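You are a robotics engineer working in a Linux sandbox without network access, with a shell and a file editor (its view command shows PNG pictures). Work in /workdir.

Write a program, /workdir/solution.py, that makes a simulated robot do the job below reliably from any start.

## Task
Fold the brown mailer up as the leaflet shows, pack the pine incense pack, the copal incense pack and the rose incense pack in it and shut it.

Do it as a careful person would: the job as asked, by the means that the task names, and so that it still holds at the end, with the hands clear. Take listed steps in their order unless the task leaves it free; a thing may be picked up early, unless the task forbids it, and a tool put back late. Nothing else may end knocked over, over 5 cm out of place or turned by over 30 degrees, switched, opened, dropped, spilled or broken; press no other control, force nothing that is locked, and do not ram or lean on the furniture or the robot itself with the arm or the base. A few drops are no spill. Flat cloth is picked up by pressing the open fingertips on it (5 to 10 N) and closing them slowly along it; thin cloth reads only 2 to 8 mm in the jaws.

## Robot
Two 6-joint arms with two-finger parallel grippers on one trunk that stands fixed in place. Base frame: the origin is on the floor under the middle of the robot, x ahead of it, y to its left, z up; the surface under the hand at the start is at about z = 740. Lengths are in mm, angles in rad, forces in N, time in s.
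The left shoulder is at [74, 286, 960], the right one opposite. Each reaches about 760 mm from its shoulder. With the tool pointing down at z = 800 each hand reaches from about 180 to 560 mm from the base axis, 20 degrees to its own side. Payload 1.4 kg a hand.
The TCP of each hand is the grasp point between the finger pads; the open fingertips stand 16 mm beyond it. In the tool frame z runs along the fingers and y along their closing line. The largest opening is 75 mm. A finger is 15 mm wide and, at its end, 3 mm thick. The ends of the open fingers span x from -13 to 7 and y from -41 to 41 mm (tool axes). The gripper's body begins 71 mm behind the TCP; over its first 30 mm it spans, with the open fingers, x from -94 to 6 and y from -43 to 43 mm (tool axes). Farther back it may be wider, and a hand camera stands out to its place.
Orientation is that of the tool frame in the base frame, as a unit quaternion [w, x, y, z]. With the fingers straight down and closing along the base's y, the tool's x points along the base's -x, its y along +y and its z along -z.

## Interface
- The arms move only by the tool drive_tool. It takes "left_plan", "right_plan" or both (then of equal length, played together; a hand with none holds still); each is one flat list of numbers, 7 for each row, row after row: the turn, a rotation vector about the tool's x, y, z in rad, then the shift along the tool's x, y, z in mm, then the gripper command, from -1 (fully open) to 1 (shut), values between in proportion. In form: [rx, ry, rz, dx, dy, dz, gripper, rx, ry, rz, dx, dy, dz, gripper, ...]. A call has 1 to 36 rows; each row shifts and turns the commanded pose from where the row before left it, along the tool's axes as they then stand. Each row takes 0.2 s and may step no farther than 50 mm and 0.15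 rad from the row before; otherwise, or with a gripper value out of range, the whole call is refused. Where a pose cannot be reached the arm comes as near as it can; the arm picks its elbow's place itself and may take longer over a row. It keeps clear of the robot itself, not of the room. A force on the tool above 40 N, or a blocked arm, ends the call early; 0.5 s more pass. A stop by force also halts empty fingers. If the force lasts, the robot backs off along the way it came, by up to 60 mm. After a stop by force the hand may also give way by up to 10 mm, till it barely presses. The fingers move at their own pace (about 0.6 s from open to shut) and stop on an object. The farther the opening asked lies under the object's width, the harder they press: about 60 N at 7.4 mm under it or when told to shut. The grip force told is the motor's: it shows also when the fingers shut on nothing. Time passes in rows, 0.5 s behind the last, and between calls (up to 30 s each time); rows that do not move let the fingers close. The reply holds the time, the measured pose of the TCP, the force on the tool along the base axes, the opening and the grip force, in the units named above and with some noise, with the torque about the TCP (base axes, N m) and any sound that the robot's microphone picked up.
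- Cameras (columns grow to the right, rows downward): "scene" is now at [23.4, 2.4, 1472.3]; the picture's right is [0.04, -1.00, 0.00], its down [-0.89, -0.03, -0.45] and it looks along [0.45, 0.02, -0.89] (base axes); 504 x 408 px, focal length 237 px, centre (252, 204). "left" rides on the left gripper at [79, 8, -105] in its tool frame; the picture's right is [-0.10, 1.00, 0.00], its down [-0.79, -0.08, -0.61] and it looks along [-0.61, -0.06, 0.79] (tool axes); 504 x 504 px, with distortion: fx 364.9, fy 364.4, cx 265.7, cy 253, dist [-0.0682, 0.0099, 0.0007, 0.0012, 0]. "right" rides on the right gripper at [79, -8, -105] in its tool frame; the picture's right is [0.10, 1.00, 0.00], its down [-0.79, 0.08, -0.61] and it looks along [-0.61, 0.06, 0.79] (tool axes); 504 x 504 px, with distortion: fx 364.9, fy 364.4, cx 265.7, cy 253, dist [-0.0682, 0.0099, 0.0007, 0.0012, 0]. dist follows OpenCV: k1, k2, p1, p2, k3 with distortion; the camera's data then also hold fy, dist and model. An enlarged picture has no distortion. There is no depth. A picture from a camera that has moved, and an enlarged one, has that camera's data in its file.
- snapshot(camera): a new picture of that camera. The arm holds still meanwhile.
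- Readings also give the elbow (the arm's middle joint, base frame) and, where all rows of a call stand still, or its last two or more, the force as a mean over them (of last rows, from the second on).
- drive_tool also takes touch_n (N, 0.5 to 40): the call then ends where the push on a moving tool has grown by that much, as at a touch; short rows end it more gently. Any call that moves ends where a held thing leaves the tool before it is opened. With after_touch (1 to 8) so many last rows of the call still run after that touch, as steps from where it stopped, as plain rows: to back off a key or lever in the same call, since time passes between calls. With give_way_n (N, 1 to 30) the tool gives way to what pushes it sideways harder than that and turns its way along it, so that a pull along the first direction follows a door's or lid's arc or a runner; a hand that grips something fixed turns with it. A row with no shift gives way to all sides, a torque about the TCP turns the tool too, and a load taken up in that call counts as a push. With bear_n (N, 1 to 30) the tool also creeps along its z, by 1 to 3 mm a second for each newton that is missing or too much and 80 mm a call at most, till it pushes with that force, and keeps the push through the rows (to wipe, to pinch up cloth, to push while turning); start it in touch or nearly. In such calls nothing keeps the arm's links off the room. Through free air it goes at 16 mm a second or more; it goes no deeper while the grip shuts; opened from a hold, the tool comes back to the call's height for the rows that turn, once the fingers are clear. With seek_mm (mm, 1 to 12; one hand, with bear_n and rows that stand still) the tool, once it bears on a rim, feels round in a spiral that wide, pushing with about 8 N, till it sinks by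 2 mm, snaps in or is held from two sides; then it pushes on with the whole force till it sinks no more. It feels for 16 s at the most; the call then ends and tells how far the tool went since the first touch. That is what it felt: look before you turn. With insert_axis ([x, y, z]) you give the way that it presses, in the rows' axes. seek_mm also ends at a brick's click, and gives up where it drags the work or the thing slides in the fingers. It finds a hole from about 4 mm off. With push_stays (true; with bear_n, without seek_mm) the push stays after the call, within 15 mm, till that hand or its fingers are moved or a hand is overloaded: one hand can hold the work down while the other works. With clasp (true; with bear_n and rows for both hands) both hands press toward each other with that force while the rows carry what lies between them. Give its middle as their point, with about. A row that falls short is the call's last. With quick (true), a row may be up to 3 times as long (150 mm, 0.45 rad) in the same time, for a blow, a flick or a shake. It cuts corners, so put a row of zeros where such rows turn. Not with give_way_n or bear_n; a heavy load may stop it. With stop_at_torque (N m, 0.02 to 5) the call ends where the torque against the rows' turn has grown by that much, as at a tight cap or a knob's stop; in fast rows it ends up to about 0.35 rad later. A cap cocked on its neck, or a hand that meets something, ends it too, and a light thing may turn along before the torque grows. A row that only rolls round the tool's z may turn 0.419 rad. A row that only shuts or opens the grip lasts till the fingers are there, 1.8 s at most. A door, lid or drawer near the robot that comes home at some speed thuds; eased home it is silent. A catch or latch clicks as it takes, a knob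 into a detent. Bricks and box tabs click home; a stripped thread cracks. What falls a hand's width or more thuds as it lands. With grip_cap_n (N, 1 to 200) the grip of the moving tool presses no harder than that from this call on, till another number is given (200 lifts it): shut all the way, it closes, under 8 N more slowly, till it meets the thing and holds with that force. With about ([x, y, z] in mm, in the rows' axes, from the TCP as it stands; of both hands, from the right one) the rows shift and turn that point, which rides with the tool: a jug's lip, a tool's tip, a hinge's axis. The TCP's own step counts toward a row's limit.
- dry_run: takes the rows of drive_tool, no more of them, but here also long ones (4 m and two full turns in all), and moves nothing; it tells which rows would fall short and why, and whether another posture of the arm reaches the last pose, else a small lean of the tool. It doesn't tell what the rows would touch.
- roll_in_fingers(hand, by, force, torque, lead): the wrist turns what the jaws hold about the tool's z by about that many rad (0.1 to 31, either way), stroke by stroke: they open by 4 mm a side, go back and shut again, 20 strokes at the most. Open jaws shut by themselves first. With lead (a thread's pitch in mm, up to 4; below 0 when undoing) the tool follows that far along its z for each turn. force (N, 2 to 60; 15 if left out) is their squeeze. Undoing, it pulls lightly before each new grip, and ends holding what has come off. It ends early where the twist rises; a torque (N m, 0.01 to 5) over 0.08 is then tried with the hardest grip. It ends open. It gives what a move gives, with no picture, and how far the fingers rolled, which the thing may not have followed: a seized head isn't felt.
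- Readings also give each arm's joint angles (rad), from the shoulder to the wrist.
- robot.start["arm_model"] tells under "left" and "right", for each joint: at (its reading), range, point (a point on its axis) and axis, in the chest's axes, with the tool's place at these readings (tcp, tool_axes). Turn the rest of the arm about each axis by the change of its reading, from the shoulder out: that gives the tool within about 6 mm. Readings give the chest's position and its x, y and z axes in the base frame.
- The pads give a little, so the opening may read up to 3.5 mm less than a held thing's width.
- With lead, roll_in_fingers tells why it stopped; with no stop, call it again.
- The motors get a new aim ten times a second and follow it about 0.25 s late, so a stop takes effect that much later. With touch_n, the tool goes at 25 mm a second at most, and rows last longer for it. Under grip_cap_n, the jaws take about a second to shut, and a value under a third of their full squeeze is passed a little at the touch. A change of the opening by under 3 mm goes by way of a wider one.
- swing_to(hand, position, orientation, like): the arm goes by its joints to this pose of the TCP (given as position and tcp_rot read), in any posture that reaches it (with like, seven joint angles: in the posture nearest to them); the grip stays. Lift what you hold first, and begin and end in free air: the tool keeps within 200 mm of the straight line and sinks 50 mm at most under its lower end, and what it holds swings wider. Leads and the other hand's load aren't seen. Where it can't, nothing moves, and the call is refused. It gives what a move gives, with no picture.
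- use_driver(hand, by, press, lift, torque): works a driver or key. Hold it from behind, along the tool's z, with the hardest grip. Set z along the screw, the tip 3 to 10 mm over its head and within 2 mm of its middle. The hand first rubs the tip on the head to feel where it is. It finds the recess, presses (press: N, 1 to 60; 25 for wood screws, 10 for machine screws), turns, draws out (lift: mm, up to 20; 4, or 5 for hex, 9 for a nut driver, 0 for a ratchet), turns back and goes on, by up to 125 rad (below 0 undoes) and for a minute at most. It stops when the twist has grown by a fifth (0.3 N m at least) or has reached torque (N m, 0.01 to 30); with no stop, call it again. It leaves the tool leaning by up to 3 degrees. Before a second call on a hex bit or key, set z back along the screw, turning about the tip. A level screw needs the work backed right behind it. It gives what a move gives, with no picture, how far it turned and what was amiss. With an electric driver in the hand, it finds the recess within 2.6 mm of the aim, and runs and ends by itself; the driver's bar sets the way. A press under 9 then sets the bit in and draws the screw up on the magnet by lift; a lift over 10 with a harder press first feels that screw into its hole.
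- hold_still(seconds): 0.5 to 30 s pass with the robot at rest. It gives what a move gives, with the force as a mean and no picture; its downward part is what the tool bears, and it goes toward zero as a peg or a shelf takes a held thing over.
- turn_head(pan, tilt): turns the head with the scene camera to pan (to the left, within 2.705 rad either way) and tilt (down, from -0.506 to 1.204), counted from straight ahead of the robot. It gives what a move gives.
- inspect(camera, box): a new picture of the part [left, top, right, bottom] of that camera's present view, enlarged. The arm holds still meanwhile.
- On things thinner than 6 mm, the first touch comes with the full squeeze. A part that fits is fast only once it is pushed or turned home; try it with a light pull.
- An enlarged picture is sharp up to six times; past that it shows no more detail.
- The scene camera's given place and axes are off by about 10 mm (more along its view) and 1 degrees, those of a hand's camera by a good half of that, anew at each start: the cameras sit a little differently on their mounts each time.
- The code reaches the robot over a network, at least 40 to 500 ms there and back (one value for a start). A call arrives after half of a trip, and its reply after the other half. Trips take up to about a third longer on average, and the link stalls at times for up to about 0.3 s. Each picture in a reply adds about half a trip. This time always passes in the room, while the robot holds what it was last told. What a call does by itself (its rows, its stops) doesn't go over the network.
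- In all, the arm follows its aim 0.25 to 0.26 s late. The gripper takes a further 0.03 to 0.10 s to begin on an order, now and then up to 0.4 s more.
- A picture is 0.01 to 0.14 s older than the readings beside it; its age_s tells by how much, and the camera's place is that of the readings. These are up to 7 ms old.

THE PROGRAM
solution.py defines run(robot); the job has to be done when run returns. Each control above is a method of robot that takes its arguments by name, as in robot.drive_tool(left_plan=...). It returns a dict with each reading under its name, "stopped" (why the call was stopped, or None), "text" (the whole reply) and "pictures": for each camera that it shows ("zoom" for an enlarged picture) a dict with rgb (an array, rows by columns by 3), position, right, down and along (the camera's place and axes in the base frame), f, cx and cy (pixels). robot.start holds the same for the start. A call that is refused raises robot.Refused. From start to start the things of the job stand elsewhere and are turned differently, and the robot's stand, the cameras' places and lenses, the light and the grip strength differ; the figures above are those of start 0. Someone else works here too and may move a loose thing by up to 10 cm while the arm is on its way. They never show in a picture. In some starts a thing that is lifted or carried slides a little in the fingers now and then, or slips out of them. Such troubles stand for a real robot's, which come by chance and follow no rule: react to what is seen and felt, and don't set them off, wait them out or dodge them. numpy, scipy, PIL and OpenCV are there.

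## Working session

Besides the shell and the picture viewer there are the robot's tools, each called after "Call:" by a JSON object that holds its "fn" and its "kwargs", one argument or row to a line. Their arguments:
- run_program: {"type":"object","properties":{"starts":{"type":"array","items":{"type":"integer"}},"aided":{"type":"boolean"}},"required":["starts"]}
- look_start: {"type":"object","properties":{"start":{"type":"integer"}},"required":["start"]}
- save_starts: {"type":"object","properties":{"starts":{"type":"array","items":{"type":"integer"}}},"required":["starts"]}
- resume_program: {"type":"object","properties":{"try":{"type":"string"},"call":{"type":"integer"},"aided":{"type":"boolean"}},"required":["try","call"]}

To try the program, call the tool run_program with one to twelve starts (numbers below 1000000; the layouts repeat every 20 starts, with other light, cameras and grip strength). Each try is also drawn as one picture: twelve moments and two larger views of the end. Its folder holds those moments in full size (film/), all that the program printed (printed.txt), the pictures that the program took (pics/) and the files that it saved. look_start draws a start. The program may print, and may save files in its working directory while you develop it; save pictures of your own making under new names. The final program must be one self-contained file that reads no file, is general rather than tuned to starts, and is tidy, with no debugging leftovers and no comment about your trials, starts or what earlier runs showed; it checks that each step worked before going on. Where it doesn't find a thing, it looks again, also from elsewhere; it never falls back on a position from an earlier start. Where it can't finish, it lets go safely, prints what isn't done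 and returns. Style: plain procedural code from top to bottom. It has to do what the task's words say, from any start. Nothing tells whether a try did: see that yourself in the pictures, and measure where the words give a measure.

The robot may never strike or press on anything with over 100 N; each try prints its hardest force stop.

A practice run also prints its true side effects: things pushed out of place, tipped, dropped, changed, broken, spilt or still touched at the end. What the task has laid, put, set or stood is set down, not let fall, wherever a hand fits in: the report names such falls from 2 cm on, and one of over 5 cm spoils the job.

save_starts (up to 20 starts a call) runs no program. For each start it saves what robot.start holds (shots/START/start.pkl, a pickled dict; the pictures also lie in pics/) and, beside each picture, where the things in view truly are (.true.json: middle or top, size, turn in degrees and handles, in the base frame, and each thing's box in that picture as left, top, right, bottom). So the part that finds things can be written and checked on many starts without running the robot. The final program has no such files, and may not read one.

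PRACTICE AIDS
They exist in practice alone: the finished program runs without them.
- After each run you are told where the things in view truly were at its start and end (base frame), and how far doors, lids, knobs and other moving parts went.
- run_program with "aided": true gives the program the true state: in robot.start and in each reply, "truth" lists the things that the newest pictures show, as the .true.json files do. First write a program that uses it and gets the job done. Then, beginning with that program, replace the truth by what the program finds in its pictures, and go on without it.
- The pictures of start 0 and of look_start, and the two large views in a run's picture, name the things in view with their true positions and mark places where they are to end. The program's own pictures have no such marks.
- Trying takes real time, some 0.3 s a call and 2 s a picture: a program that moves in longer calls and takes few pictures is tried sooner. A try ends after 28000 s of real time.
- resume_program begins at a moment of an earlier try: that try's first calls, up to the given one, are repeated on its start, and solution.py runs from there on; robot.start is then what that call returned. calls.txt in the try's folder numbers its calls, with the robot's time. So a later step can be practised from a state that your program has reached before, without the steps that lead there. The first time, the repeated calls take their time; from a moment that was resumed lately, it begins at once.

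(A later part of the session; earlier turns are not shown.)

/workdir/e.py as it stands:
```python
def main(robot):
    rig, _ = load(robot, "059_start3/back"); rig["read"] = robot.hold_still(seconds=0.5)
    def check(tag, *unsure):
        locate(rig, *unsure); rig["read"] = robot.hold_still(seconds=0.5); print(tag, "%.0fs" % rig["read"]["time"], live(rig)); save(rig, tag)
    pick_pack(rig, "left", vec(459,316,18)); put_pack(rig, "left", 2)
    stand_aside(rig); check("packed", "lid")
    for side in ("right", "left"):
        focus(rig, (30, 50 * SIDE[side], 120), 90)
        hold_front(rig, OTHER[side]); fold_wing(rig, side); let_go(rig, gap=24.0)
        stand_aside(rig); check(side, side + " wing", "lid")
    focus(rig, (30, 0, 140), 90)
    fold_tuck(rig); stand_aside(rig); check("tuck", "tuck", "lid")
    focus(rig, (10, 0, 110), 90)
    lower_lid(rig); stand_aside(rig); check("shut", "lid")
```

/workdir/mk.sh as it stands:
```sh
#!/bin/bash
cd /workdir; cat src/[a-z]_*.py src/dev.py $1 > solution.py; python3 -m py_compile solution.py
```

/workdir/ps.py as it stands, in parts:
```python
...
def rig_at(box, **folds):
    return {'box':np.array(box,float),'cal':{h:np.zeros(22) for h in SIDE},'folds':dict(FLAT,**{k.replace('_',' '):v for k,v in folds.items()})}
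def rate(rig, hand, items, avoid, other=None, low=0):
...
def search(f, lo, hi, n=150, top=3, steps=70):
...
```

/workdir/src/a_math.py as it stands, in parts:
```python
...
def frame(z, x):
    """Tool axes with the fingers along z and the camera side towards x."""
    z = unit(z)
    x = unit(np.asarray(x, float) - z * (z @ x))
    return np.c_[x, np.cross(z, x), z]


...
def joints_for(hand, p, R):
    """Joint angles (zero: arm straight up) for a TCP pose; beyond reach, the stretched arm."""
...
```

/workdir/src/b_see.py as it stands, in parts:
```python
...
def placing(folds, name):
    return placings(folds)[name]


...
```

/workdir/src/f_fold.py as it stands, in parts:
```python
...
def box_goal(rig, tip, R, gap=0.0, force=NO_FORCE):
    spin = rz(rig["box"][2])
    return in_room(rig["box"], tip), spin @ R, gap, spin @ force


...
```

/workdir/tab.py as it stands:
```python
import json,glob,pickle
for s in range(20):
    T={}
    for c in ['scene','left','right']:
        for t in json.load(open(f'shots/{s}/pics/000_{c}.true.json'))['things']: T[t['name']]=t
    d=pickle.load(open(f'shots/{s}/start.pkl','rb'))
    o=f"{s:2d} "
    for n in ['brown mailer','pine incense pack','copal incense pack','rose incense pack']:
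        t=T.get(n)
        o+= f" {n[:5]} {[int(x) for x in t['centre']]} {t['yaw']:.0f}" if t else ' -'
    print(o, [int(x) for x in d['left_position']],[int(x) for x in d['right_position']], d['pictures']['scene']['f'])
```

```bash
cd /workdir && cat src/b_see.py src/d_cal.py src/g_packsee.py
```

```text
# ---------------------------------------------------------------- pictures

def view_of(picture):
    """A picture as a camera (place p, axes R, lens) with its brightness and colour maps."""
    rgb = picture["rgb"].astype(np.float32)
    soft = np.log(cv2.GaussianBlur(rgb, (0, 0), 1.2) + 4)
    red, warm = soft[..., 0] - soft[..., 1], soft[..., 0] - soft[..., 2]
    brown = (warm > np.percentile(warm, 88)) & (soft[..., 0] > 3.5)
    return {"p": np.array(picture["position"], float),
            "R": np.c_[picture["right"], picture["down"], picture["along"]],
            "f": vec(picture["f"], picture.get("fy", picture["f"])),
            "c": vec(picture["cx"], picture["cy"]) - 0.5,
            "dist": picture.get("dist", np.zeros(5)),
            "rgb": picture["rgb"],
            "light": np.log(cv2.GaussianBlur(rgb[..., 0], (0, 0), 0.6) + 25),
            "red": red - np.median(red[brown]),
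            "warm": warm - np.median(warm[brown])}


def project(view, points):
    d = (points - view["p"]) @ view["R"]
    depth = np.maximum(d[..., 2], 1.0)
    x, y = np.clip(d[..., 0] / depth, -1.5, 1.5), np.clip(d[..., 1] / depth, -1.5, 1.5)
    k1, k2, p1, p2 = view["dist"][:4]
    r = x * x + y * y
    k = 1 + k1 * r + k2 * r * r
    bent = np.stack([x * k + 2 * p1 * x * y + p2 * (r + 2 * x * x),
                     y * k + p1 * (r + 2 * y * y) + 2 * p2 * x * y], -1)
    return bent * view["f"] + view["c"]


def rays(view, pixels):
    lens = np.array([[view["f"][0], 0, view["c"][0]], [0, view["f"][1], view["c"][1]], [0, 0, 1]])
    flat = cv2.undistortPoints(np.asarray(pixels, float).reshape(-1, 1, 2), lens, np.asarray(view["dist"], float))[:, 0]
    return np.c_[flat, np.ones(len(flat))] @ view["R"].T


def on_plane(view, pixels, z):
    d = rays(view, pixels)
    return view["p"] + d * ((z - view["p"][2]) / d[:, 2:])


def sample(image, pixels, outside=np.nan):
    return map_coordinates(image, [pixels[..., 1], pixels[..., 0]], order=1, cval=outside)


def shifted(view, x):
    """The view with its camera turned by x[:3] and moved by x[3:]."""
    return dict(view, R=rot(x[:3]) @ view["R"], p=view["p"] + x[3:6])


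def card_map(view):
    """+1 where a pixel is card brown, -1 where it is table green, 0 elsewhere."""
    card = (view["red"] > -0.12) & (view["warm"] > -0.2)
    return card.astype(np.float32) - (view["red"] < -0.29)


# ---------------------------------------------------------------- the mailer
# Box axes: x from the front wall to the lid, y to the left, z up, origin under the floor's middle.
# A panel is (parent, a point of its crease, its direction away from the crease, its outline), all as laid flat.

CARD = 3.0


def mailer_panels():
    def whole(half):
        return half + [(x, -y) for x, y in half[::-1]]

    panels = {
        "floor": (None, (0, 0), (1, 0), whole([(-47.5, 113.3), (47.5, 113.3)])),
        "front": ("floor", (-47.5, 0), (-1, 0), whole([(-107.5, 2), (-118.5, 11), (-118.5, 110), (-47.5, 110)])),
        "back": ("floor", (47.5, 0), (1, 0), whole([(47.5, 110), (118.7, 110)])),
        "lid": ("back", (118.7, 0), (1, 0), whole([(118.7, 102), (210.6, 102)])),
        "tuck": ("lid", (210.6, 0), (1, 0), whole([(210.6, 97.5), (255, 97), (265, 94.3), (272.5, 87), (275.5, 77)]))}
    ear = [(51.5, 110), (51.5, 149.5), (55, 153), (101.5, 153), (116, 128), (116.5, 110)]
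    wing = [(121.5, 102), (121.5, 110), (124.5, 117), (132.5, 133.5), (144.5, 149.5), (160, 164), (182, 164), (203.5, 102)]
    for side, s in SIDE.items():
        for name, parent, crease, outline in (
                ("front ear", "front", 110, [(-x, y) for x, y in ear[::-1]]),
                ("back ear", "back", 110, ear),
                ("wing", "lid", 102, wing),
                ("outer", "floor", 113.3, [(-49, 113.3), (-49, 184.4), (49, 184.4), (49, 113.3)]),
                ("top", side + " outer", 184.4, [(-49, 184.4), (-49, 191.1), (49, 191.1), (49, 184.4)]),
                ("inner", side + " top", 191.1, [(-44.8, 191.1), (-42, 260), (42, 260), (44.8, 191.1)])):
            panels[side + " " + name] = (parent, (0, s * crease), (0, s), [(x, s * y) for x, y in outline[::s]])
    return panels


PANELS = mailer_panels()
FLAT = dict.fromkeys(PANELS, 0.0)


def placings(folds):
    """For each panel, the turn and shift that take it from its flat place to where the folds (degrees) put it."""
    placed = {"floor": (np.eye(3), np.zeros(3))}
    for name, (parent, crease, outward, _) in PANELS.items():
        if parent:
            R, t = placed[parent]
            step, crease = rot(np.radians(folds[name]) * vec(outward[1], -outward[0], 0)), vec(*crease, CARD / 2)
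            placed[name] = R @ step, t + R @ (crease - step @ crease)
    return placed


def placing(folds, name):
    return placings(folds)[name]


def on_panel(folds, name, flat_points):
    R, t = placing(folds, name)
    return np.asarray(flat_points, float) @ R.T + t


def panel_directions(folds, name):
    """A panel's direction away from its crease, and the way that it moves as it is folded further."""
    R, _ = placing(folds, name)
    return R @ (*PANELS[name][2], 0), R[:, 2]


HALF_OUTLINE = np.array([
    (-118.5, 11), (-118.5, 110), (-116.5, 110), (-116, 128), (-101.5, 153), (-55, 153), (-51.5, 149.5),
    (-49, 155), (-49, 184.4), (-44.8, 184.4), (-42, 260), (42, 260), (44.8, 184.4), (49, 184.4), (49, 155),
    (51.5, 149.5), (55, 153), (101.5, 153), (116, 128), (116.5, 110), (121.5, 110), (124.5, 117),
    (132.5, 133.5), (144.5, 149.5), (160, 164), (182, 164), (203.5, 102), (210.6, 102), (210.6, 97.5),
    (255, 97), (265, 94.3), (272.5, 87), (275.5, 77), (275.5, 0)])


def outline_points(step=5.0):
    """Points on the top edge of the flat blank, and their outward normals."""
    points, normals = [], []
    for a, b in zip(HALF_OUTLINE[:-1], HALF_OUTLINE[1:]):
        length = np.linalg.norm(b - a)
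        tx, ty = (b - a) / length
        for s in np.arange(3, length - 2.9, step) if length > 9 else ():
            x, y = a + vec(tx, ty) * s
            if y < 259 or abs(x) > 13:
                points += [(x, y, CARD), (x, -y, CARD)]
                normals += [(-ty, tx, 0), (-ty, -tx, 0)]
    return np.array(points), np.array(normals)


def in_room(box, points):
    """Box coordinates to the room's, for a box at (x, y, turn)."""
    return np.asarray(points, float) @ rz(box[2]).T + (box[0], box[1], TABLE)


def in_box(box, points):
    return (np.asarray(points, float) - (box[0], box[1], TABLE)) @ rz(box[2])


def outline_edges(view, box, reach):
    """Where the blank's outline meets the table in the picture: points, pixels and normals."""
    local, outward = outline_points()
    points, outward = in_room(box, local), outward @ rz(box[2]).T
    at = project(view, points)
    along = unit(project(view, points + np.cross((0, 0, 1), outward)) - at + 1e-9)
    across = project(view, points + outward) - at
    across = unit(across - along * (across * along).sum(1, keepdims=True) + 1e-9)
    steps = np.arange(-reach - 5, reach + 5.1, 0.5)
    line = at[:, None] + across[:, None] * steps[None, :, None]
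    light, kind = np.exp(sample(view["light"], line)), sample(card_map(view), line, 0)
    drop = np.nan_to_num(light[:, 9:-11] - light[:, 11:-9])
    fits = np.where((kind[:, 3:-17] > 0.5) & (kind[:, 20:] < -0.5), drop, 0)
    rows, best = np.arange(len(at)), fits.argmax(1)
    found = (fits[rows, best] > 6) & (best > 0) & (best < drop.shape[1] - 1)
    best = np.clip(best, 1, drop.shape[1] - 2)
    a, b, c = drop[rows, best - 1], drop[rows, best], drop[rows, best + 1]
    offset = steps[10:-10][best] + 0.5 * np.clip(0.5 * (a - c) / np.minimum(a - 2 * b + c, -1e-6), -1, 1)
    return local[found], (at + across * offset[:, None])[found], across[found]


def edge_misses(view, box, edges):
    local, pixels, across = edges
    return ((project(view, in_room(box, local)) - pixels) * across).sum(1)


def outline_score(view, kinds, box, margin=7):
    local, outward = outline_points(12)
    inner, outer = in_room(box, local - margin * outward), in_room(box, local + margin * outward)
    return (sample(kinds, project(view, inner), 0) - sample(kinds, project(view, outer), 0)).mean() / 2


def search_blank(view):
    """Rough place of the flat blank in a view from above, and how well it matches."""
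    xs, ys = np.arange(0, 900, 4.0), np.arange(-600, 600, 4.0)
    grid = np.stack(np.broadcast_arrays(xs[None], ys[:, None], TABLE), -1)
    kinds = sample(card_map(view), project(view, grid), 0).astype(np.float32)
    whole = np.r_[HALF_OUTLINE, HALF_OUTLINE[::-1] * (1, -1)]
    best = (-1, None)
    for degrees in range(-50, 51, 2):
        shape = np.zeros((161, 161), np.uint8)
        cv2.fillPoly(shape, [np.round(whole @ rz(degrees)[:2, :2].T / 4 + 80).astype(np.int32)], 1)
        rim = cv2.dilate(shape, np.ones((9, 9), np.uint8)) - shape
        core = shape - cv2.erode(shape, np.ones((9, 9), np.uint8))
        match = cv2.filter2D(kinds, -1, (core / core.sum() - rim / rim.sum()).astype(np.float32) / 2,
                             borderType=cv2.BORDER_CONSTANT)
        row, column = np.unravel_index(match.argmax(), match.shape)
        if match[row, column] > best[0]:
            best = (match[row, column], vec(xs[column], ys[row], degrees))
    return best


def fit_blank(view, box, reaches=(12, 6, 3)):
    """Place of the flat blank seen by a camera whose pose is known, and the number of matching points."""
    for reach in reaches:
        edges = outline_edges(view, box, reach)
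        if len(edges[0]) < 20:
            return box, 0
        box = least_squares(lambda b: edge_misses(view, b, edges), box, loss="cauchy", f_scale=reach / 5).x
    return box, int((abs(edge_misses(view, box, edges)) < 1).sum())


def fit_camera(view, box, rough):
    """Edges of the blank in a view whose camera pose is uncertain; None if they don't match."""
    x = np.zeros(6)
    if rough:
        local, outward = outline_points(10)
        pair = in_room(box, np.stack([local - 6 * outward, local + 6 * outward]))
        kinds, best = card_map(view), -np.inf
        moves = np.stack(np.meshgrid(*[np.arange(-72, 73, 4.0)] * 2), -1).reshape(-1, 1, 1, 2)
        for roll in np.radians(np.arange(-10, 11, 2.5)):
            seen = sample(kinds, project(shifted(view, np.r_[view["R"][:, 2] * roll, 0, 0, 0]), pair) + moves, 0)
            score = (seen[:, 0] - seen[:, 1]).sum(1)
            if score.max() > best:
                best, (du, dv) = score.max(), moves[score.argmax(), 0, 0] / view["f"]
                x[:3] = view["R"] @ (0.9 * dv, -0.9 * du, roll)
    for reach in (16, 10, 5, 3, 3):
        edges = outline_edges(shifted(view, x), box, reach)
        if len(edges[0]) < 40:
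            return None
        x = least_squares(lambda x: np.r_[edge_misses(shifted(view, x), box, edges), x[:3] * 3 * reach, x[3:] * reach / 60],
                          x, loss="cauchy", f_scale=reach / 6, x_scale=[0.01] * 3 + [3] * 3).x
    close = abs(edge_misses(shifted(view, x), box, edges)) < 1
    return (x, tuple(part[close] for part in edges)) if close.sum() >= 40 and close.mean() > 0.7 else None

# ---------------------------------------------------------------- finding the blank, calibrating on it

def find_blank(rig):
    """The flat blank's place; the head camera's own pose is corrected on it."""
    _, box = search_blank(view_of(rig["robot"].snapshot(camera="scene")["pictures"]["scene"]))
    rig["scene"] = np.zeros(6)
    wide = look_down(rig, in_room(box, (70, 0, 0)), 330)
    box, _ = fit_blank(wide, box, (20, 12, 8))
    views = [wide] + [look_down(rig, in_room(box, at), 150) for at in ((0, 150, 0), (0, -150, 0), (170, 0, 0))]
    x = np.zeros(6)
    for reach in (14, 7, 3, 3):
        edges = [outline_edges(shifted(view, x), box, reach) for view in views]
        x = least_squares(lambda x: np.concatenate([edge_misses(shifted(v, x), box, e) for v, e in zip(views, edges)]),
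                          x, loss="cauchy", f_scale=reach / 6, x_scale=[0.01] * 3 + [3] * 3).x
    rig["scene"] = x
    return box


def calibration_poses(hand, box, count):
    """Varied hand poses whose camera looks at the blank, in an order that is quick to go through."""
    rng, poses = np.random.default_rng(0), []
    for _ in range(20000):
        R = rot(rng.uniform(-1, 1, 3) * (0.8, 0.8, 0)) @ rz(rng.uniform(-110, 110)) @ DOWN
        tip = vec(rng.uniform(240, 470), box[1] / 2 + SIDE[hand] * rng.uniform(-120, 240), TABLE + rng.uniform(60, 130))
        camera, sight = tip + R @ (79, 0, -121), R @ unit((-0.45, 0, 0.89))
        if sight[2] > -0.65 or camera[2] < TABLE + 180 or (tip + R @ (-94, 0, -87))[0] > 540:
            continue
        spot = in_box(box, camera + sight * (TABLE - camera[2]) / sight[2])
        if np.hypot(spot[0] - 40, spot[1]) < 130 and room_margin(tip, R) > 35 and reach_margin(hand, tip - R @ TIP, R) > 0.15:
            poses.append((tip, R, 75.0, NO_FORCE))
        if len(poses) == count:
            break
    order = [park_pose(hand)]
    while poses:
        order.append(poses.pop(int(np.argmin([rows_needed(order[-1], pose, 220) for pose in poses]))))
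    return order[1:]


def calibrate(rig, hand, box):
    """Measure an arm's errors by looking at the blank from many poses."""
    sightings, cal = [], np.zeros(22)
    rig["cal"][hand] = cal
    restart_from_here(rig, hand, 75.0)
    for pose in calibration_poses(hand, box, 13):
        travel(rig, pause=1, **{hand: pose})
        read = view_of(rig["robot"].snapshot(camera=hand)["pictures"][hand])
        view = true_view(hand, cal, read)
        found = fit_camera(view, box, len(sightings) < 4)
        if found:
            sightings.append((read, *sighting(view, box, found[1], found[0])))
            if len(sightings) in (1, 2, 4, 7):
                cal, _ = fit_arm(hand, cal, sightings)
    travel(rig, **{hand: park_pose(hand)})
    if len(sightings) < 7:
        return False
    rig["cal"][hand], misses = fit_arm(hand, cal, sightings, fingertip_pixels([s[0] for s in sightings]))
    rig["goal"][hand] = (*tip_pose(rig, hand), 75.0, NO_FORCE)
    DEBUG(hand, len(sightings), "rms %.2f" % misses.std(), np.degrees(rig["cal"][hand][:6]), misses[-4:])
    return misses.std() < 2.5


def centre_on_arms(rig):
    """Shift the room's axes so that the robot stands where it says it does."""
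    shift = (rig["cal"]["left"][13:15] + rig["cal"]["right"][13:15]) / 2
    rig["box"][:2] -= shift
    rig["scene"][3:5] -= shift
    for hand in SIDE:
        rig["cal"][hand][13:15] -= shift
        restart_from_here(rig, hand, 75.0)


def survey(rig):
    """Find the blank and calibrate both arms; again if the blank has been moved meanwhile."""
    travel(rig, **{hand: park_pose(hand) for hand in SIDE})
    for _ in range(3):
        box = find_blank(rig)
        done = all(calibrate(rig, hand, box) for hand in SIDE)
        again, matches = fit_blank(look_down(rig, in_room(box, (70, 0, 0)), 330), box, (6, 3))
        DEBUG("box", box, again, matches, rig["read"]["time"])
        if done and matches > 100 and abs(again - box).max() < 1.5:
            rig["box"] = box
            return centre_on_arms(rig)
    raise Failed("the blank could not be measured")


# ---------------------------------------------------------------- finding the packs
# A pack's place is (x, y, turn of its length).

PACK = vec(172, 36, 16)


def ramp(value, low, high):
    return np.clip((value - low) / (high - low), 0, 1)


def pack_map(view):
    """How much each pixel looks like a pack: lighter and a little warmer than the green table."""
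    soft = np.log(cv2.GaussianBlur(view["rgb"].astype(np.float32), (0, 0), 1.0) + 4)
    green = soft[..., 1] - (soft[..., 0] + soft[..., 2]) / 2
    green[soft[..., 1] < 3.6] = 0
    r, g, b = np.moveaxis(soft - np.median(soft[green > np.percentile(green, 94)], 0), -1, 0)
    return ramp(g, 0.1, 0.3) * ramp(r - g, 0.04, 0.14) * ramp(r - b, 0.46, 0.36) * (0.3 + 0.7 * ramp(r - b, 0.08, 0.18))


def pack_pattern(along, across):
    """Weights for points about a pack's middle: its body counts for it, a band round it against it."""
    body = ramp(abs(along), 88, 84) * ramp(abs(across), 20, 16)
    band = ramp(abs(along), 104, 100) * ramp(abs(across), 30, 26) - body
    return body / body.sum() - band / band.sum()


def fit_pack(view, likeness, place, height=PACK[2] / 2):
    """The place near a guess where a pack matches the picture best, and how well it does."""
    along, across = np.meshgrid(np.arange(-104, 105, 2.0), np.arange(-30, 31, 2.0))
    pattern, local = pack_pattern(along, across), np.stack([along, across, np.full(along.shape, height)], -1)

    def match(place):
        return (sample(likeness, project(view, in_room(place, local)), 0.3) * pattern).sum()

    for scale in (3, 1.5, 0.7, 0.3):
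        for step in (np.r_[rz(place[2])[:2, 0], 0], np.r_[rz(place[2])[:2, 1], 0], vec(0, 0, 0.7)):
            place = max((place + step * scale * move for move in (0, -1, 1, -2, 2)), key=match)
    seen, body = sample(likeness, project(view, in_room(place, local)), 0.3), pattern > 0
    sides = [seen[~body & side].mean() for side in (along > 88, along < -88, across > 20, across < -20)]
    return place, (match(place) + seen[body].mean() - max(sides)) / 2


def packs_in(view, least=0.42):
    """The packs that lie on the table in a picture, with how well each matches, the best first."""
    xs, ys, likeness = np.arange(120, 760, 4.0), np.arange(-660, 660, 4.0), pack_map(view)
    grid = np.stack(np.broadcast_arrays(xs[None], ys[:, None], TABLE + PACK[2] / 2), -1)
    plan = sample(likeness, project(view, grid), 0.3).astype(np.float32)
    x, y = np.meshgrid(*[np.arange(-108, 109, 4.0)] * 2)
    turns = np.arange(-90, 90, 5.0)
    matches = np.array([cv2.filter2D(plan, -1, pack_pattern(x * cos(a) + y * sin(a), y * cos(a) - x * sin(a)).astype(np.float32))
                        for a in turns])
    found = []
    while matches.max() > 0.8 * least and len(found) < 8:
        k, row, column = np.unravel_index(matches.argmax(), matches.shape)
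        found.append(fit_pack(view, likeness, vec(xs[column], ys[row], turns[k])))
        matches[:, (abs(in_box(found[-1][0], grid)[..., :2]) < (110, 27)).all(-1)] = 0
    return sorted([(place, match) for place, match in found if match > least], key=lambda pack: -pack[1])
```

```bash
cd /workdir && cat fake.py; cat ps.py; cat t.py; python3 tab.py
```

```text
"""Offline run of solution.py against a perfect robot: reports reach, arm-arm, room and panel clearance."""
import sys, numpy as np, runpy, clr, cv2
from scipy.spatial.transform import Rotation
G = runpy.run_path('solution.py'); g = G['run'].__globals__
def capsules(hand, gap):
    s = clr.SIDE[hand]; h = gap / 2; L = []
    for k in (-1, 1):
        L += [('fs', 6, (2, k*(h+2), 14), (-2, k*(h+10), -55), 4), ('fb', 6, (-3, k*(h+2), 14), (-70, k*(h+10), -62), 4), ('rail', 6, (-44+k*34, -28, -86), (-44+k*34, 28, -86), 12)]
    L += [('motor', 6, (-44, 0, -105), (-44, 0, -150), 28), ('stalk', 6, (-10, 0, -135), (80, 8*s, -115), 5), ('cam', 6, (80, 8*s, -115), (80, 8*s, -115), 20),
          ('j5', 3, (-40, 0, 583), (-110, 0, 583), 41), ('l4', 3, (-80, 0, 583), (-40, 0, 509), 30), ('j4', 2, (-40, -12, 509), (-40, 12, 509), 42), ('fore', 2, (-40, 0, 509), (-40, 0, 310), 35),
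          ('upper', 1, (20, 0, 0), (20, 0, 264), 35)]
    return L
def cloud(hand, p, R, gap):
    P, r, N = [], [], []
    for d in np.arange(10, 88, 7.):
        th = np.interp(d, [0, 30, 65, 87], [2.5, 6.5, 25, 29])
        for x in np.linspace(6, -(6 + .84 * d), int(3 + d / 8)):
            for y in (gap / 2, gap / 2 + th):
                for k in (-1, 1): P.append((x, k * y, 16 - d)); r.append(0); N.append('finger%d' % d)
    for x in np.linspace(-90, 2, 9):
        for y in np.linspace(-39, 39, 8):
            for z in (-75, -97): P.append((x, y, z)); r.append(4); N.append('rail')
    P = list(np.array(P) @ R.T + p); C = [c for c in capsules(hand, gap) if c[0] not in ('fs', 'fb', 'rail', 'upper')]
    A, B, rr = clr.world(hand, p, R, C)
    for a, b, q, c in zip(A, B, rr, C):
        for t in np.linspace(0, 1, 6): P.append(a + (b - a) * t); r.append(q); N.append(c[0])
    return np.array(P), np.array(r), N
SIGNED = []
def panel_dist(P, folds, name):
    R, t = g['placing'](folds, name); L = (P - t) @ R; O = np.array(g['PANELS'][name][3], float); a = O; b = np.roll(O, -1, 0); d = b - a
    rel = L[:, None, :2] - a; s = np.clip((rel * d).sum(-1) / (d * d).sum(-1), 0, 1); e = np.linalg.norm(rel - s[..., None] * d, axis=-1).min(1)
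    cross = ((a[:, 1] > L[:, None, 1]) != (b[:, 1] > L[:, None, 1])) & (L[:, None, 0] < a[:, 0] + (L[:, None, 1] - a[:, 1]) * d[:, 0] / (d[:, 1] + 1e-12))
    e[cross.sum(1) % 2 == 1] = 0
    d = np.hypot(e, L[:, 2] - 1.5) - 1.5
    return np.where((e == 0) & (L[:, 2] < 1.5), L[:, 2] - 3, d) if name in SIGNED else d
def check(pose, gap, box=None, folds=None):
    W = {h: clr.world(h, *pose[h], capsules(h, gap[h])) for h in pose}; o = {}
    if len(W) == 2:
        a, b = W['left'], W['right']; d = clr.segdist(a[0], a[1], b[0], b[1]) - a[2][:, None] - b[2][None]
        i, j = np.unravel_index(d.argmin(), d.shape); N = [c[0] for c in capsules('left', 0)]
        o['arms'] = (d.min(), N[i] + '-' + N[j])
    for h in pose:
        q = clr.joints_for(h, *pose[h]); m = np.minimum(q - clr.JOINT_LOW, clr.JOINT_HIGH - q); m[2] = min(m[2], q[2] - 0.3)
        o[h[0] + 'reach'] = (np.degrees(m.min()), 'J%d' % (m.argmin() + 1))
        P, r, N = cloud(h, *pose[h], gap[h])
        d = np.maximum(P[:, 0] - 160, P[:, 2] - 850) - r; o[h[0] + 'plate'] = (d.min(), N[d.argmin()])
        d = np.maximum(P[:, 1] + 400, P[:, 2] - 782) - r; o[h[0] + 'rack'] = (d.min(), N[d.argmin()])
        body = np.array([n[:6] != 'finger' or int(n[6:]) > 40 for n in N])
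        d = np.where(body, P[:, 2] - 740 - r, 99); o[h[0] + 'table'] = (d.min(), N[d.argmin()])
        if folds is not None:
            Pb = g['in_box'](box, P); best = (99, '')
            for name in g['PANELS']:
                if name == 'floor': continue
                d = np.where(body, panel_dist(Pb, folds, name) - r, 99)
                if d.min() < best[0]: best = (d.min(), N[d.argmin()] + '/' + name)
            o[h[0] + 'panel'] = best
    return o
LIM = dict(rrack=12, arms=8, lreach=6, rreach=6, lplate=10, rplate=10, ltable=18, rtable=18, lpanel=4, rpanel=4)
class Fake:
    class Refused(Exception): pass
    def __init__(s):
        s.pose = {h: (g['park_pose'](h)[0] + (0, 0, 16), g['park_pose'](h)[1]) for h in clr.SIDE}; s.gap = {h: 75. for h in clr.SIDE}; s.t = 0; s.n = 0; s.rig = None; s.pinch = None
        s.start = s.reply(); s.known = []
    def reply(s):
        r = {'stopped': None, 'text': 'time', 'time': s.t}
        for h, (p, R) in s.pose.items():
            x, y, z, w = Rotation.from_matrix(R).as_quat()
            r.update({h + '_position': p, h + '_tcp_rot': [w, x, y, z], h + '_force': [0, 0, 0], h + '_ft_torque': [0, 0, 0], h + '_opening': s.gap[h], h + '_grasp_force': 0})
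        return r
    def report(s, checks):
        s.n += 1; bad = []
        for k, lim in LIM.items():
            v = min([(*c[k], i) for i, c in enumerate(checks) if k in c], default=(99,))
            if v[0] < lim: bad.append('%s %.0f %s @%d/%d' % (k, *v, len(checks)))
        if bad:
            f = sys._getframe(); L = []
            while f:
                if f.f_code.co_filename == 'solution.py' and f.f_code.co_name not in ('drive', 'settle', 'drive_held'): L.append('%s:%d' % (f.f_code.co_name, f.f_lineno))
                f = f.f_back
            print('  ??', ' '.join(L[:3]), '|', '; '.join(bad))
    def folds_at(s, plans):
        best = (6, s.rig['folds'])
        for h in plans:
            tip = s.pose[h][0] + s.pose[h][1] @ (0, 0, 16)
            for p, f in s.known:
                if np.linalg.norm(p - tip) < best[0]: best = (np.linalg.norm(p - tip), f)
        return best[1] if best[0] < 6 or not s.known else None
    def drive_tool(s, left_plan=None, right_plan=None, **k):
        plans = {h: np.reshape(p, (-1, 7)) for h, p in (('left', left_plan), ('right', right_plan)) if p is not None}; C = []
        if 'grip_cap_n' in k: s.pinch = next(iter(plans)) if k['grip_cap_n'] < 19 else None
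        for i in range(len(next(iter(plans.values())))):
            for h, rows in plans.items():
                p, R = s.pose[h]; r = rows[i]; s.pose[h] = (p + R @ r[3:6], R @ clr.rot(r[:3])); s.gap[h] = (1 - r[6]) * 37.5
                if s.pinch and s.gap[h] < 1 and h == s.pinch: s.gap[h] = 66.
                if np.linalg.norm(r[:3]) > .15 or np.linalg.norm(r[3:6]) > 50: print('  ?? row too long', r)
            C.append(check(s.pose, s.gap, s.rig['box'], None if 66. in s.gap.values() else s.folds_at(plans))); s.t += .2
        for h in plans:
            goal = s.rig['goal'][h]
            if goal[3].any():
                o = check({h: s.command(dict(s.rig, cal={h: np.zeros(22)}), h, goal)}, s.gap)
                C[-1].update({k: (v[0], v[1] + '*') for k, v in o.items() if k[1:] in ('plate', 'reach') and v[0] < C[-1][k][0]})
        s.report(C); s.t += .7; return s.reply()
    def snapshot(s, camera): return {}
    def hold_still(s, seconds): s.t += seconds; return s.reply()
def setup(box):
    R = Fake()
    def cached(robot):
        rig = {"robot": R, "read": R.start, "cal": {h: np.zeros(22) for h in clr.SIDE}, "goal": {}, "aim": {}, "trim": {}, "folds": dict(g['FLAT']), "clicks": 0, "box": np.array(box, float)}
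        for h in clr.SIDE: g['restart_from_here'](rig, h, 75.)
        R.rig = rig; return rig
    def loaded(robot, path):
        import pickle; rig = cached(robot); old = pickle.load(open('/workdir/runs/' + path + '.pkl', 'rb'))[0]
        for k in ('folds', 'box', 'hold', 'goal'):
            if k in old: rig[k] = old[k]
        for h in clr.SIDE:
            t, Rr = rig['goal'][h][:2]; R.pose[h] = rig['aim'][h] = (t - Rr @ (0, 0, 16), Rr); R.gap[h] = rig['goal'][h][2]
        rig['read'] = R.reply(); return rig
    def resumed(robot, start, box, **folds):
        rig = cached(robot); rig['box'] = np.array(box, float); rig['folds'].update({k.replace('_', ' '): v for k, v in folds.items()}); return rig
    g.update(resumed=resumed)
    none = lambda *a, **k: None; g.update(look_down=none, look=none, pack_map=none, fit_pack=lambda v, l, p, *a: (p, 1.0))
    g.update(which=lambda r: int(sys.argv[4]) if len(sys.argv) > 4 else 3, cached=cached, truth=lambda *a, **k: {}, state=none, save=none, sync=none, locate=none, PEEK=none, focus=none, live=none, learn=none, load=lambda r, p: (loaded(r, p), {}), DEBUG=none)
    g['within_reach'] = lambda hand, p, R: (p, R)
    R.command = g['command_for']; g['command_for'] = lambda rig, hand, goal: (goal[0] - goal[1] @ (0, 0, 16), goal[1])
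    return R
def watch(R):
    pg, rg, dh, dr = g['push_goal'], g['roll_goal'], g['drive_held'], g['drive']; seen = []
    def push_goal(rig, folds, *a, **k):
        r = pg(rig, folds, *a, **k); seen.append((r[0], {n: max(v, rig['folds'][n]) for n, v in folds.items()})); return r
    def roll_goal(*a, **k):
        r = rg(*a, **k); seen.append((r[0][0], r[1])); return r
    def drive_held(rig, speed, hand, path, **k):
        R.known = [x for x in seen if any(x[0] is p[0] for p in path)]; r = dh(rig, speed, hand, path, **k); R.known = []; return r
    g.update(push_goal=push_goal, roll_goal=roll_goal, drive_held=drive_held)
if __name__ == '__main__':
    R = setup([float(a) for a in sys.argv[1:4]] or (365, 0, 0)); watch(R)
    G['main'](R); print('fake ok, %.0f s, %d calls' % (R.t, R.n))
"""random search for a pusher's attitude: goals(x) -> [(goal, folds)]"""
import numpy as np, fake, sys
from fake import g, check, cloud, panel_dist
globals().update({k:v for k,v in g.items() if not k.startswith('__') and k not in ('check',)})
def rig_at(box, **folds):
    return {'box':np.array(box,float),'cal':{h:np.zeros(22) for h in SIDE},'folds':dict(FLAT,**{k.replace('_',' '):v for k,v in folds.items()})}
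def rate(rig, hand, items, avoid, other=None, low=0):
    o={'plate':99,'reach':99,'table':99,'avoid':99,'arms':99,'pack':99}; h=hand[0]
    for goal,folds in items:
        pose=(goal[0]-goal[1]@TIP,goal[1]); P={hand:pose}; gp={hand:goal[2]}
        if other: P[OTHER[hand]]=(other[0]-other[1]@TIP,other[1]); gp[OTHER[hand]]=other[2]
        c=check(P,gp); c2=check({hand:command_for(rig,hand,goal)},gp) if goal[3].any() else c
        o['plate']=min(o['plate'],c[h+'plate'][0]-8,c2[h+'plate'][0]-8); o['reach']=min(o['reach'],2*c[h+'reach'][0],2*c2[h+'reach'][0])
        if other: o['arms']=min(o['arms'],c['arms'][0]-4)
        X,r,N=cloud(hand,*pose,goal[2]); Xb=in_box(rig['box'],X); far=np.array([n[:6]!='finger' or int(n[6:])>30 for n in N])
        o['table']=min(o['table'],(Xb[:,2]-r)[far].min()-4)
        o['pack']=min(o['pack'],np.maximum(Xb[:,2]-r-18,172-abs(Xb[:,1])-r).min())
        for name in avoid: o['avoid']=min(o['avoid'],(panel_dist(Xb,folds,name)-r).min())
    return o
def search(f, lo, hi, n=150, top=3, steps=70):
    rng=np.random.default_rng(0)
    def ev(x):
        o=f(x); return min(o.values()),x,o
    for b in sorted([ev(rng.uniform(lo,hi)) for _ in range(n)],key=lambda t:-t[0])[:top]:
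        for i in range(steps):
            c=ev(np.clip(b[1]+rng.normal(0,1,len(lo))*(np.array(hi)-lo)*0.08*(1-i/(steps+10)),lo,hi))
            if c[0]>b[0]: b=c
        print('%.0f'%b[0],np.round(b[1]),{k:round(v) for k,v in b[2].items()})
from ps import *
T={s+"_"+n:90 for s in SIDE for n in ("outer","top","inner","front_ear","back_ear")}
for box in ((360,30,-90),(360,60,-90),(360,0,-90)):
    rig=rig_at(box,front=90,back=90,**T); f=rig['folds']; print(box)
    for hand,z,leans in (('left',44,(10,14,18,22)),('right',15,(0,))):
      for lean in leans:
        R=ry(-lean)@frame((0,0,-1),(0,-1,0))
        it=[(box_goal(rig,(3,0,h),R,42.),f) for h in (z,70,100)]
        print(' ',hand,lean,{k:round(v) for k,v in rate(rig,hand,it,['lid','tuck','left wing','right wing']).items()},round(rate(rig,hand,it[:1],['front','back'])['avoid']))
import pickle,runpy
from pk import loadpic
rig=pickle.load(open('runs/057_start3/sq.pkl','rb'))[0]
exec(open('src/g_packsee.py').read())
for n in (274,276,277):
    print([(p.round(),round(m,2)) for p,m in packs_in(shifted(view_of(loadpic(f'runs/057_start3/pics/{n}_zoom.png')),rig['scene']))])
print(rig['box'])
 0  brown [307, -18, 741] -89 pine  [286, 317, 748] -98 copal [499, -243, 748] -89 rose  [408, -350, 748] 74 [266, 61, 997] [360, -271, 951] 237.4
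 1  brown [293, 69, 741] -98 pine  [364, 391, 748] -75 copal [475, -159, 748] -84 rose  [424, -254, 748] 80 [307, 133, 951] [323, -83, 951] 261.8
 2  brown [278, -76, 741] -118 pine  [237, 232, 748] -112 copal [495, -312, 748] 92 rose  [464, -369, 748] -91 [270, 46, 993] [345, -295, 951] 208.5
 3  brown [362, -10, 741] -93 pine  [450, 313, 748] -72 copal [530, -226, 748] -79 rose  [392, -311, 748] -89 [346, 493, 949] [375, -245, 951] 194.7
 4  brown [353, -4, 741] -89 pine  [460, 311, 748] -107 copal [556, -210, 748] -102 rose  [509, -299, 748] 102 [255, 94, 1019] [309, -546, 951] 218.0
 5  brown [337, 71, 741] -64 pine  [410, 349, 748] -62 copal [548, -174, 748] -74 rose  [443, -265, 748] -85 [339, 200, 951] [314, -108, 951] 232.9
 6  brown [357, 61, 741] -95 pine  [392, 395, 748] -60 copal [500, -152, 748] -90 rose  [519, -214, 748] -89 [343, 198, 951] [346, -501, 951] 243.5
 7  brown [365, 4, 741] -93 pine  [396, 336, 748] -79 copal [611, -210, 748] -64 rose  [531, -310, 748] 91 [253, 99, 1014] [251, -476, 1012] 210.4
 8  brown [307, 23, 741] -80 pine  [469, 274, 748] -106 copal [509, -173, 748] -78 rose  [535, -290, 748] 65 [301, 146, 1006] [306, -131, 951] 243.0
 9  brown [303, -95, 741] -90 pine  [250, 259, 748] -83 copal [486, -298, 748] -96 rose  [450, -368, 748] -91 [271, 32, 951] [316, -236, 951] 253.9
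10  brown [315, -61, 741] -88 pine  [275, 279, 748] -88 copal [514, -308, 748] -92 rose  [418, -365, 748] -91 [269, 48, 981] [320, -276, 1015] 195.7
11  brown [309, 12, 741] -75 pine  [444, 289, 748] -70 copal [556, -207, 748] -87 rose  [500, -268, 748] -91 [248, 112, 1022] [252, -475, 975] 193.0
12  brown [238, -99, 741] -86 pine  [351, 266, 748] -86 copal [463, -284, 748] -71 rose  [450, -368, 748] -91 [272, 25, 952] [316, -317, 1021] 230.0
13  brown [332, -113, 741] -110 pine  [321, 211, 748] -79 copal [483, -364, 748] -94 rose  [507, -431, 748] 93 [271, -6, 978] [378, -320, 951] 254.2
14  brown [305, 37, 741] -86 pine  [347, 356, 748] -111 copal [481, -186, 748] -91 rose  [399, -271, 748] -93 [299, 143, 998] [309, -121, 951] 204.7
15  brown [265, -24, 741] -95 pine  [282, 323, 748] -89 copal [509, -244, 748] -74 rose  [450, -318, 748] -91 [261, 75, 1017] [324, -223, 951] 227.5
16  brown [318, -62, 741] -79 pine  [409, 241, 748] -53 copal [547, -207, 748] -81 rose  [613, -298, 748] 102 [267, 52, 951] [230, -495, 1002] 205.0
17  brown [315, -191, 741] -76 pine  [414, 185, 748] -110 copal [526, -356, 748] -90 rose  [563, -463, 748] 71 [272, 9, 952] [289, -358, 1023] 226.9
18  brown [314, 29, 741] -79 pine  [361, 328, 748] -89 copal [570, -182, 748] -103 rose  [576, -272, 748] 101 [256, 89, 1001] [260, -467, 1002] 236.3
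19  brown [312, -91, 741] -89 pine  [390, 238, 748] -112 copal [543, -291, 748] -92 rose  [519, -360, 748] -81 [273, 22, 952] [293, -263, 1006] 219.6
```

```bash
cd /workdir && ./mk.sh e.py && cat > t.py <<'EOF'
from ps import *
T={s+"_"+n:90 for s in SIDE for n in ("outer","top","inner","front_ear","back_ear")}
for box in ((376,0,0),(400,0,0),(376,-40,0)):
  for w in (0,90):
    rig=rig_at(box,front=90,back=90,left_wing=w,right_wing=w,**T); print(box,w)
    for cam in (1,-1):
      for al in (50,60,70,80,90):
        it=[]
        for a in (0,30,60,85,104):
            f=dict(rig['folds'],lid=min(a/4,6),tuck=a-min(a/4,6)); R,t=placing(f,'tuck')
            ax=R@rz(al)@frame((-1,0,0),(0,cam,0))
            it.append((box_goal(rig,R@(243,66,1.5)+t,ax,0.0 if a else 40.),f))
        print('  ',cam,al,{k:round(v) for k,v in rate(rig,'left',it,['lid','left wing','right wing','front','left outer']).items() if v<40}, np.degrees(joints_for('left',it[0][0][0]-it[0][0][1]@TIP,it[0][0][1])).round(), np.degrees(joints_for('left',it[-1][0][0]-it[-1][0][1]@TIP,it[-1][0][1])).round())
EOF
python3 t.py
```

```text
(376, 0, 0) 0
   1 50 {'plate': -41, 'reach': -106, 'avoid': 25} [-19.  20.  95.  44.  47.  62.] [ -35.   65.  156. -141.   16.   98.]
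   1 60 {'plate': -24, 'reach': -98, 'avoid': 26} [-15.  19. 102.  34.  57.  62.] [ -26.   62.  157. -137.   34.   97.]
   1 70 {'plate': -1, 'reach': -85, 'avoid': 28} [-12.  19. 109.  22.  67.  58.] [ -19.   58.  155. -130.   51.   97.]
   1 80 {'plate': 22, 'reach': -65, 'avoid': 24} [-10.  20. 118.  -2.  76.  45.] [ -14.   53.  151. -121.   66.   98.]
   1 90 {'reach': -34, 'avoid': 12} [ -8.  30. 130. -69.  82.   0.] [ -10.   48.  147. -105.   80.  104.]
   -1 50 {'plate': 18, 'reach': -82, 'avoid': 22} [ -10.   24.  106.   39.   49. -106.] [ -15.   56.  152. -129.   35.  -86.]
   -1 60 {'reach': -65, 'avoid': 5} [  -8.   26.  110.   29.   59. -107.] [ -11.   52.  147. -120.   49.  -86.]
   -1 70 {'reach': -46, 'avoid': -1} [  -7.   29.  115.   16.   69. -111.] [  -9.   50.  141. -111.   61.  -86.]
   -1 80 {'reach': -26, 'avoid': -5} [  -7.   33.  122.  -11.   78. -127.] [  -8.   48.  135. -101.   72.  -84.]
   -1 90 {'reach': -124, 'avoid': -4} [  -8.   49.  128.  -87.   82. -180.] [ -8.  46. 128. -84.  82. -76.]
(376, 0, 0) 90
   1 50 {'plate': -41, 'reach': -106, 'avoid': 2} [-19.  20.  95.  44.  47.  62.] [ -35.   65.  156. -141.   16.   98.]
   1 60 {'plate': -24, 'reach': -98, 'avoid': 3} [-15.  19. 102.  34.  57.  62.] [ -26.   62.  157. -137.   34.   97.]
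   1 70 {'plate': -1, 'reach': -85, 'avoid': 3} [-12.  19. 109.  22.  67.  58.] [ -19.   58.  155. -130.   51.   97.]
   1 80 {'plate': 22, 'reach': -65, 'avoid': 2} [-10.  20. 118.  -2.  76.  45.] [ -14.   53.  151. -121.   66.   98.]
   1 90 {'reach': -34, 'avoid': 1} [ -8.  30. 130. -69.  82.   0.] [ -10.   48.  147. -105.   80.  104.]
   -1 50 {'plate': 18, 'reach': -82, 'avoid': 3} [ -10.   24.  106.   39.   49. -106.] [ -15.   56.  152. -129.   35.  -86.]
   -1 60 {'reach': -65, 'avoid': 3} [  -8.   26.  110.   29.   59. -107.] [ -11.   52.  147. -120.   49.  -86.]
   -1 70 {'reach': -46, 'avoid': 2} [  -7.   29.  115.   16.   69. -111.] [  -9.   50.  141. -111.   61.  -86.]
   -1 80 {'reach': -26, 'avoid': 0} [  -7.   33.  122.  -11.   78. -127.] [  -8.   48.  135. -101.   72.  -84.]
   -1 90 {'reach': -124, 'avoid': -1} [  -8.   49.  128.  -87.   82. -180.] [ -8.  46. 128. -84.  82. -76.]
(400, 0, 0) 0
   1 50 {'plate': -18, 'reach': -93, 'avoid': 25} [-18.  25.  88.  47.  47.  64.] [ -32.   62.  153. -135.   19.   98.]
   1 60 {'plate': -1, 'reach': -85, 'avoid': 26} [-14.  24.  95.  38.  57.  63.] [ -24.   60.  152. -131.   36.   97.]
   1 70 {'plate': 20, 'reach': -72, 'avoid': 28} [-11.  24. 102.  26.  67.  60.] [ -18.   56.  150. -124.   53.   97.]
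   1 80 {'reach': -54, 'avoid': 24} [ -9.  24. 111.   2.  77.  47.] [ -13.   52.  146. -115.   67.   98.]
   1 90 {'reach': -23, 'avoid': 12} [ -8.  33. 123. -66.  82.   0.] [ -10.   48.  142. -100.   80.  104.]
   -1 50 {'plate': 38, 'reach': -70, 'avoid': 22} [ -10.   29.   98.   42.   49. -105.] [ -14.   55.  147. -123.   36.  -86.]
   -1 60 {'reach': -54, 'avoid': 5} [  -8.   31.  103.   33.   59. -106.] [ -10.   52.  142. -115.   50.  -86.]
   -1 70 {'reach': -37, 'avoid': -1} [  -7.   33.  107.   21.   69. -110.] [  -8.   50.  136. -106.   62.  -86.]
   -1 80 {'reach': -17, 'avoid': -5} [  -7.   37.  114.   -5.   78. -125.] [ -7.  49. 129. -96.  73. -84.]
   -1 90 {'reach': -124, 'avoid': -4} [  -8.   51.  122.  -82.   82. -180.] [ -8.  48. 122. -80.  82. -76.]
(400, 0, 0) 90
   1 50 {'plate': -18, 'reach': -93, 'avoid': 2} [-18.  25.  88.  47.  47.  64.] [ -32.   62.  153. -135.   19.   98.]
   1 60 {'plate': -1, 'reach': -85, 'avoid': 3} [-14.  24.  95.  38.  57.  63.] [ -24.   60.  152. -131.   36.   97.]
   1 70 {'plate': 20, 'reach': -72, 'avoid': 3} [-11.  24. 102.  26.  67.  60.] [ -18.   56.  150. -124.   53.   97.]
   1 80 {'reach': -54, 'avoid': 2} [ -9.  24. 111.   2.  77.  47.] [ -13.   52.  146. -115.   67.   98.]
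   1 90 {'reach': -23, 'avoid': 1} [ -8.  33. 123. -66.  82.   0.] [ -10.   48.  142. -100.   80.  104.]
   -1 50 {'plate': 38, 'reach': -70, 'avoid': 3} [ -10.   29.   98.   42.   49. -105.] [ -14.   55.  147. -123.   36.  -86.]
   -1 60 {'reach': -54, 'avoid': 3} [  -8.   31.  103.   33.   59. -106.] [ -10.   52.  142. -115.   50.  -86.]
   -1 70 {'reach': -37, 'avoid': 2} [  -7.   33.  107.   21.   69. -110.] [  -8.   50.  136. -106.   62.  -86.]
   -1 80 {'reach': -17, 'avoid': 0} [  -7.   37.  114.   -5.   78. -125.] [ -7.  49. 129. -96.  73. -84.]
   -1 90 {'reach': -124, 'avoid': -1} [  -8.   51.  122.  -82.   82. -180.] [ -8.  48. 122. -80.  82. -76.]
(376, -40, 0) 0
   1 50 {'plate': -36, 'reach': -89, 'avoid': 25} [-24.  22.  93.  39.  44.  55.] [ -43.   62.  152. -133.    8.  100.]
   1 60 {'plate': -20, 'reach': -84, 'avoid': 26} [-21.  20. 102.  26.  54.  53.] [ -35.   59.  153. -130.   26.   99.]
   1 70 {'plate': 1, 'reach': -73, 'avoid': 28} [-18.  20. 111.  10.  63.  47.] [ -28.   56.  152. -124.   42.   99.]
   1 80 {'plate': 24, 'reach': -55, 'avoid': 24} [-16.  21. 120. -18.  71.  32.] [ -22.   52.  149. -116.   58.  100.]
   1 90 {'reach': -29, 'avoid': 12} [-14.  31. 128. -68.  76.  -0.] [ -18.   48.  145. -103.   72.  104.]
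   -1 50 {'plate': 19, 'reach': -72, 'avoid': 22} [ -16.   24.  105.   32.   47. -114.] [ -24.   55.  149. -124.   27.  -84.]
   -1 60 {'reach': -56, 'avoid': 5} [ -15.   26.  111.   19.   57. -117.] [ -19.   52.  145. -116.   41.  -84.]
   -1 70 {'reach': -38, 'avoid': -1} [ -14.   29.  117.    1.   66. -125.] [ -16.   49.  140. -107.   54.  -83.]
   -1 80 {'reach': -52, 'avoid': -5} [ -13.   35.  124.  -32.   73. -144.] [-15.  48. 133. -97.  66. -82.]
   -1 90 {'reach': -124, 'avoid': -4} [-14.  49. 126. -85.  76. 180.] [-14.  46. 126. -83.  76. -76.]
(376, -40, 0) 90
   1 50 {'plate': -36, 'reach': -89, 'avoid': 2} [-24.  22.  93.  39.  44.  55.] [ -43.   62.  152. -133.    8.  100.]
   1 60 {'plate': -20, 'reach': -84, 'avoid': 3} [-21.  20. 102.  26.  54.  53.] [ -35.   59.  153. -130.   26.   99.]
   1 70 {'plate': 1, 'reach': -73, 'avoid': 3} [-18.  20. 111.  10.  63.  47.] [ -28.   56.  152. -124.   42.   99.]
   1 80 {'plate': 24, 'reach': -55, 'avoid': 2} [-16.  21. 120. -18.  71.  32.] [ -22.   52.  149. -116.   58.  100.]
   1 90 {'reach': -29, 'avoid': 1} [-14.  31. 128. -68.  76.  -0.] [ -18.   48.  145. -103.   72.  104.]
   -1 50 {'plate': 19, 'reach': -72, 'avoid': 3} [ -16.   24.  105.   32.   47. -114.] [ -24.   55.  149. -124.   27.  -84.]
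   -1 60 {'reach': -56, 'avoid': 3} [ -15.   26.  111.   19.   57. -117.] [ -19.   52.  145. -116.   41.  -84.]
   -1 70 {'reach': -38, 'avoid': 2} [ -14.   29.  117.    1.   66. -125.] [ -16.   49.  140. -107.   54.  -83.]
   -1 80 {'reach': -52, 'avoid': 0} [ -13.   35.  124.  -32.   73. -144.] [-15.  48. 133. -97.  66. -82.]
   -1 90 {'reach': -124, 'avoid': -1} [-14.  49. 126. -85.  76. 180.] [-14.  46. 126. -83.  76. -76.]
```

```bash
cd /workdir && cat > t.py <<'EOF'
from ps import *
import sys
T={s+"_"+n:90 for s in SIDE for n in ("outer","top","inner","front_ear","back_ear")}
def items(rig,cam,al0,al1,tilt,r,last=104):
    it=[]
    for a in (0,35,70,last):
        k=a/last
        f=dict(rig['folds'],lid=min(a/4,6),tuck=a-min(a/4,6)); R,t=placing(f,'tuck')
        ax=R@rx(tilt*k)@rz(al0+(al1-al0)*k)@frame((-1,0,0),(0,cam,0))
        it.append((box_goal(rig,R@(210.6+r,68,1.5)+t,ax,0.0 if a else 30.),f))
    return it
w=int(sys.argv[1])
for cam in (1,-1):
    print(w,cam)
    def f(x):
        rig=rig_at((x[0],x[1],x[2]),front=90,back=90,left_wing=w,right_wing=w,**T)
        o=rate(rig,'left',items(rig,cam,x[3],x[3]+x[4],x[5],x[6]),['lid','left wing']); o['avoid']*=3; return o
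    search(f,(370,-60,-30,50,-8,-7,30),(400,20,30,95,8,7,42),n=100,top=2,steps=120)
EOF
(python3 t.py 0 > /tmp/a.txt &  python3 t.py 90 > /tmp/b.txt; wait); cat /tmp/a.txt /tmp/b.txt
```

```text
0 1
13 [400. -40. -16.  80.  -0.  -4.  31.] {'plate': 99, 'reach': 13, 'table': 90, 'avoid': 74, 'arms': 99, 'pack': 76}
8 [400. -60.   6.  90.   2.  -5.  40.] {'plate': 49, 'reach': 8, 'table': 96, 'avoid': 45, 'arms': 99, 'pack': 82}
0 -1
23 [391. -36. -17.  74.  -6.  -7.  33.] {'plate': 99, 'reach': 23, 'table': 99, 'avoid': 23, 'arms': 99, 'pack': 91}
25 [400.   3. -14.  61.   8.  -7.  42.] {'plate': 99, 'reach': 25, 'table': 99, 'avoid': 27, 'arms': 99, 'pack': 90}
90 1
13 [400. -40. -16.  80.  -0.  -4.  31.] {'plate': 99, 'reach': 13, 'table': 90, 'avoid': 17, 'arms': 99, 'pack': 76}
8 [400. -60.   6.  90.   2.  -5.  40.] {'plate': 49, 'reach': 8, 'table': 96, 'avoid': 18, 'arms': 99, 'pack': 82}
90 -1
24 [384. -59. -21.  73.  -6.  -7.  37.] {'plate': 99, 'reach': 24, 'table': 99, 'avoid': 24, 'arms': 99, 'pack': 90}
25 [397.  17.  -9.  65.   7.  -7.  42.] {'plate': 99, 'reach': 26, 'table': 99, 'avoid': 25, 'arms': 99, 'pack': 92}
```

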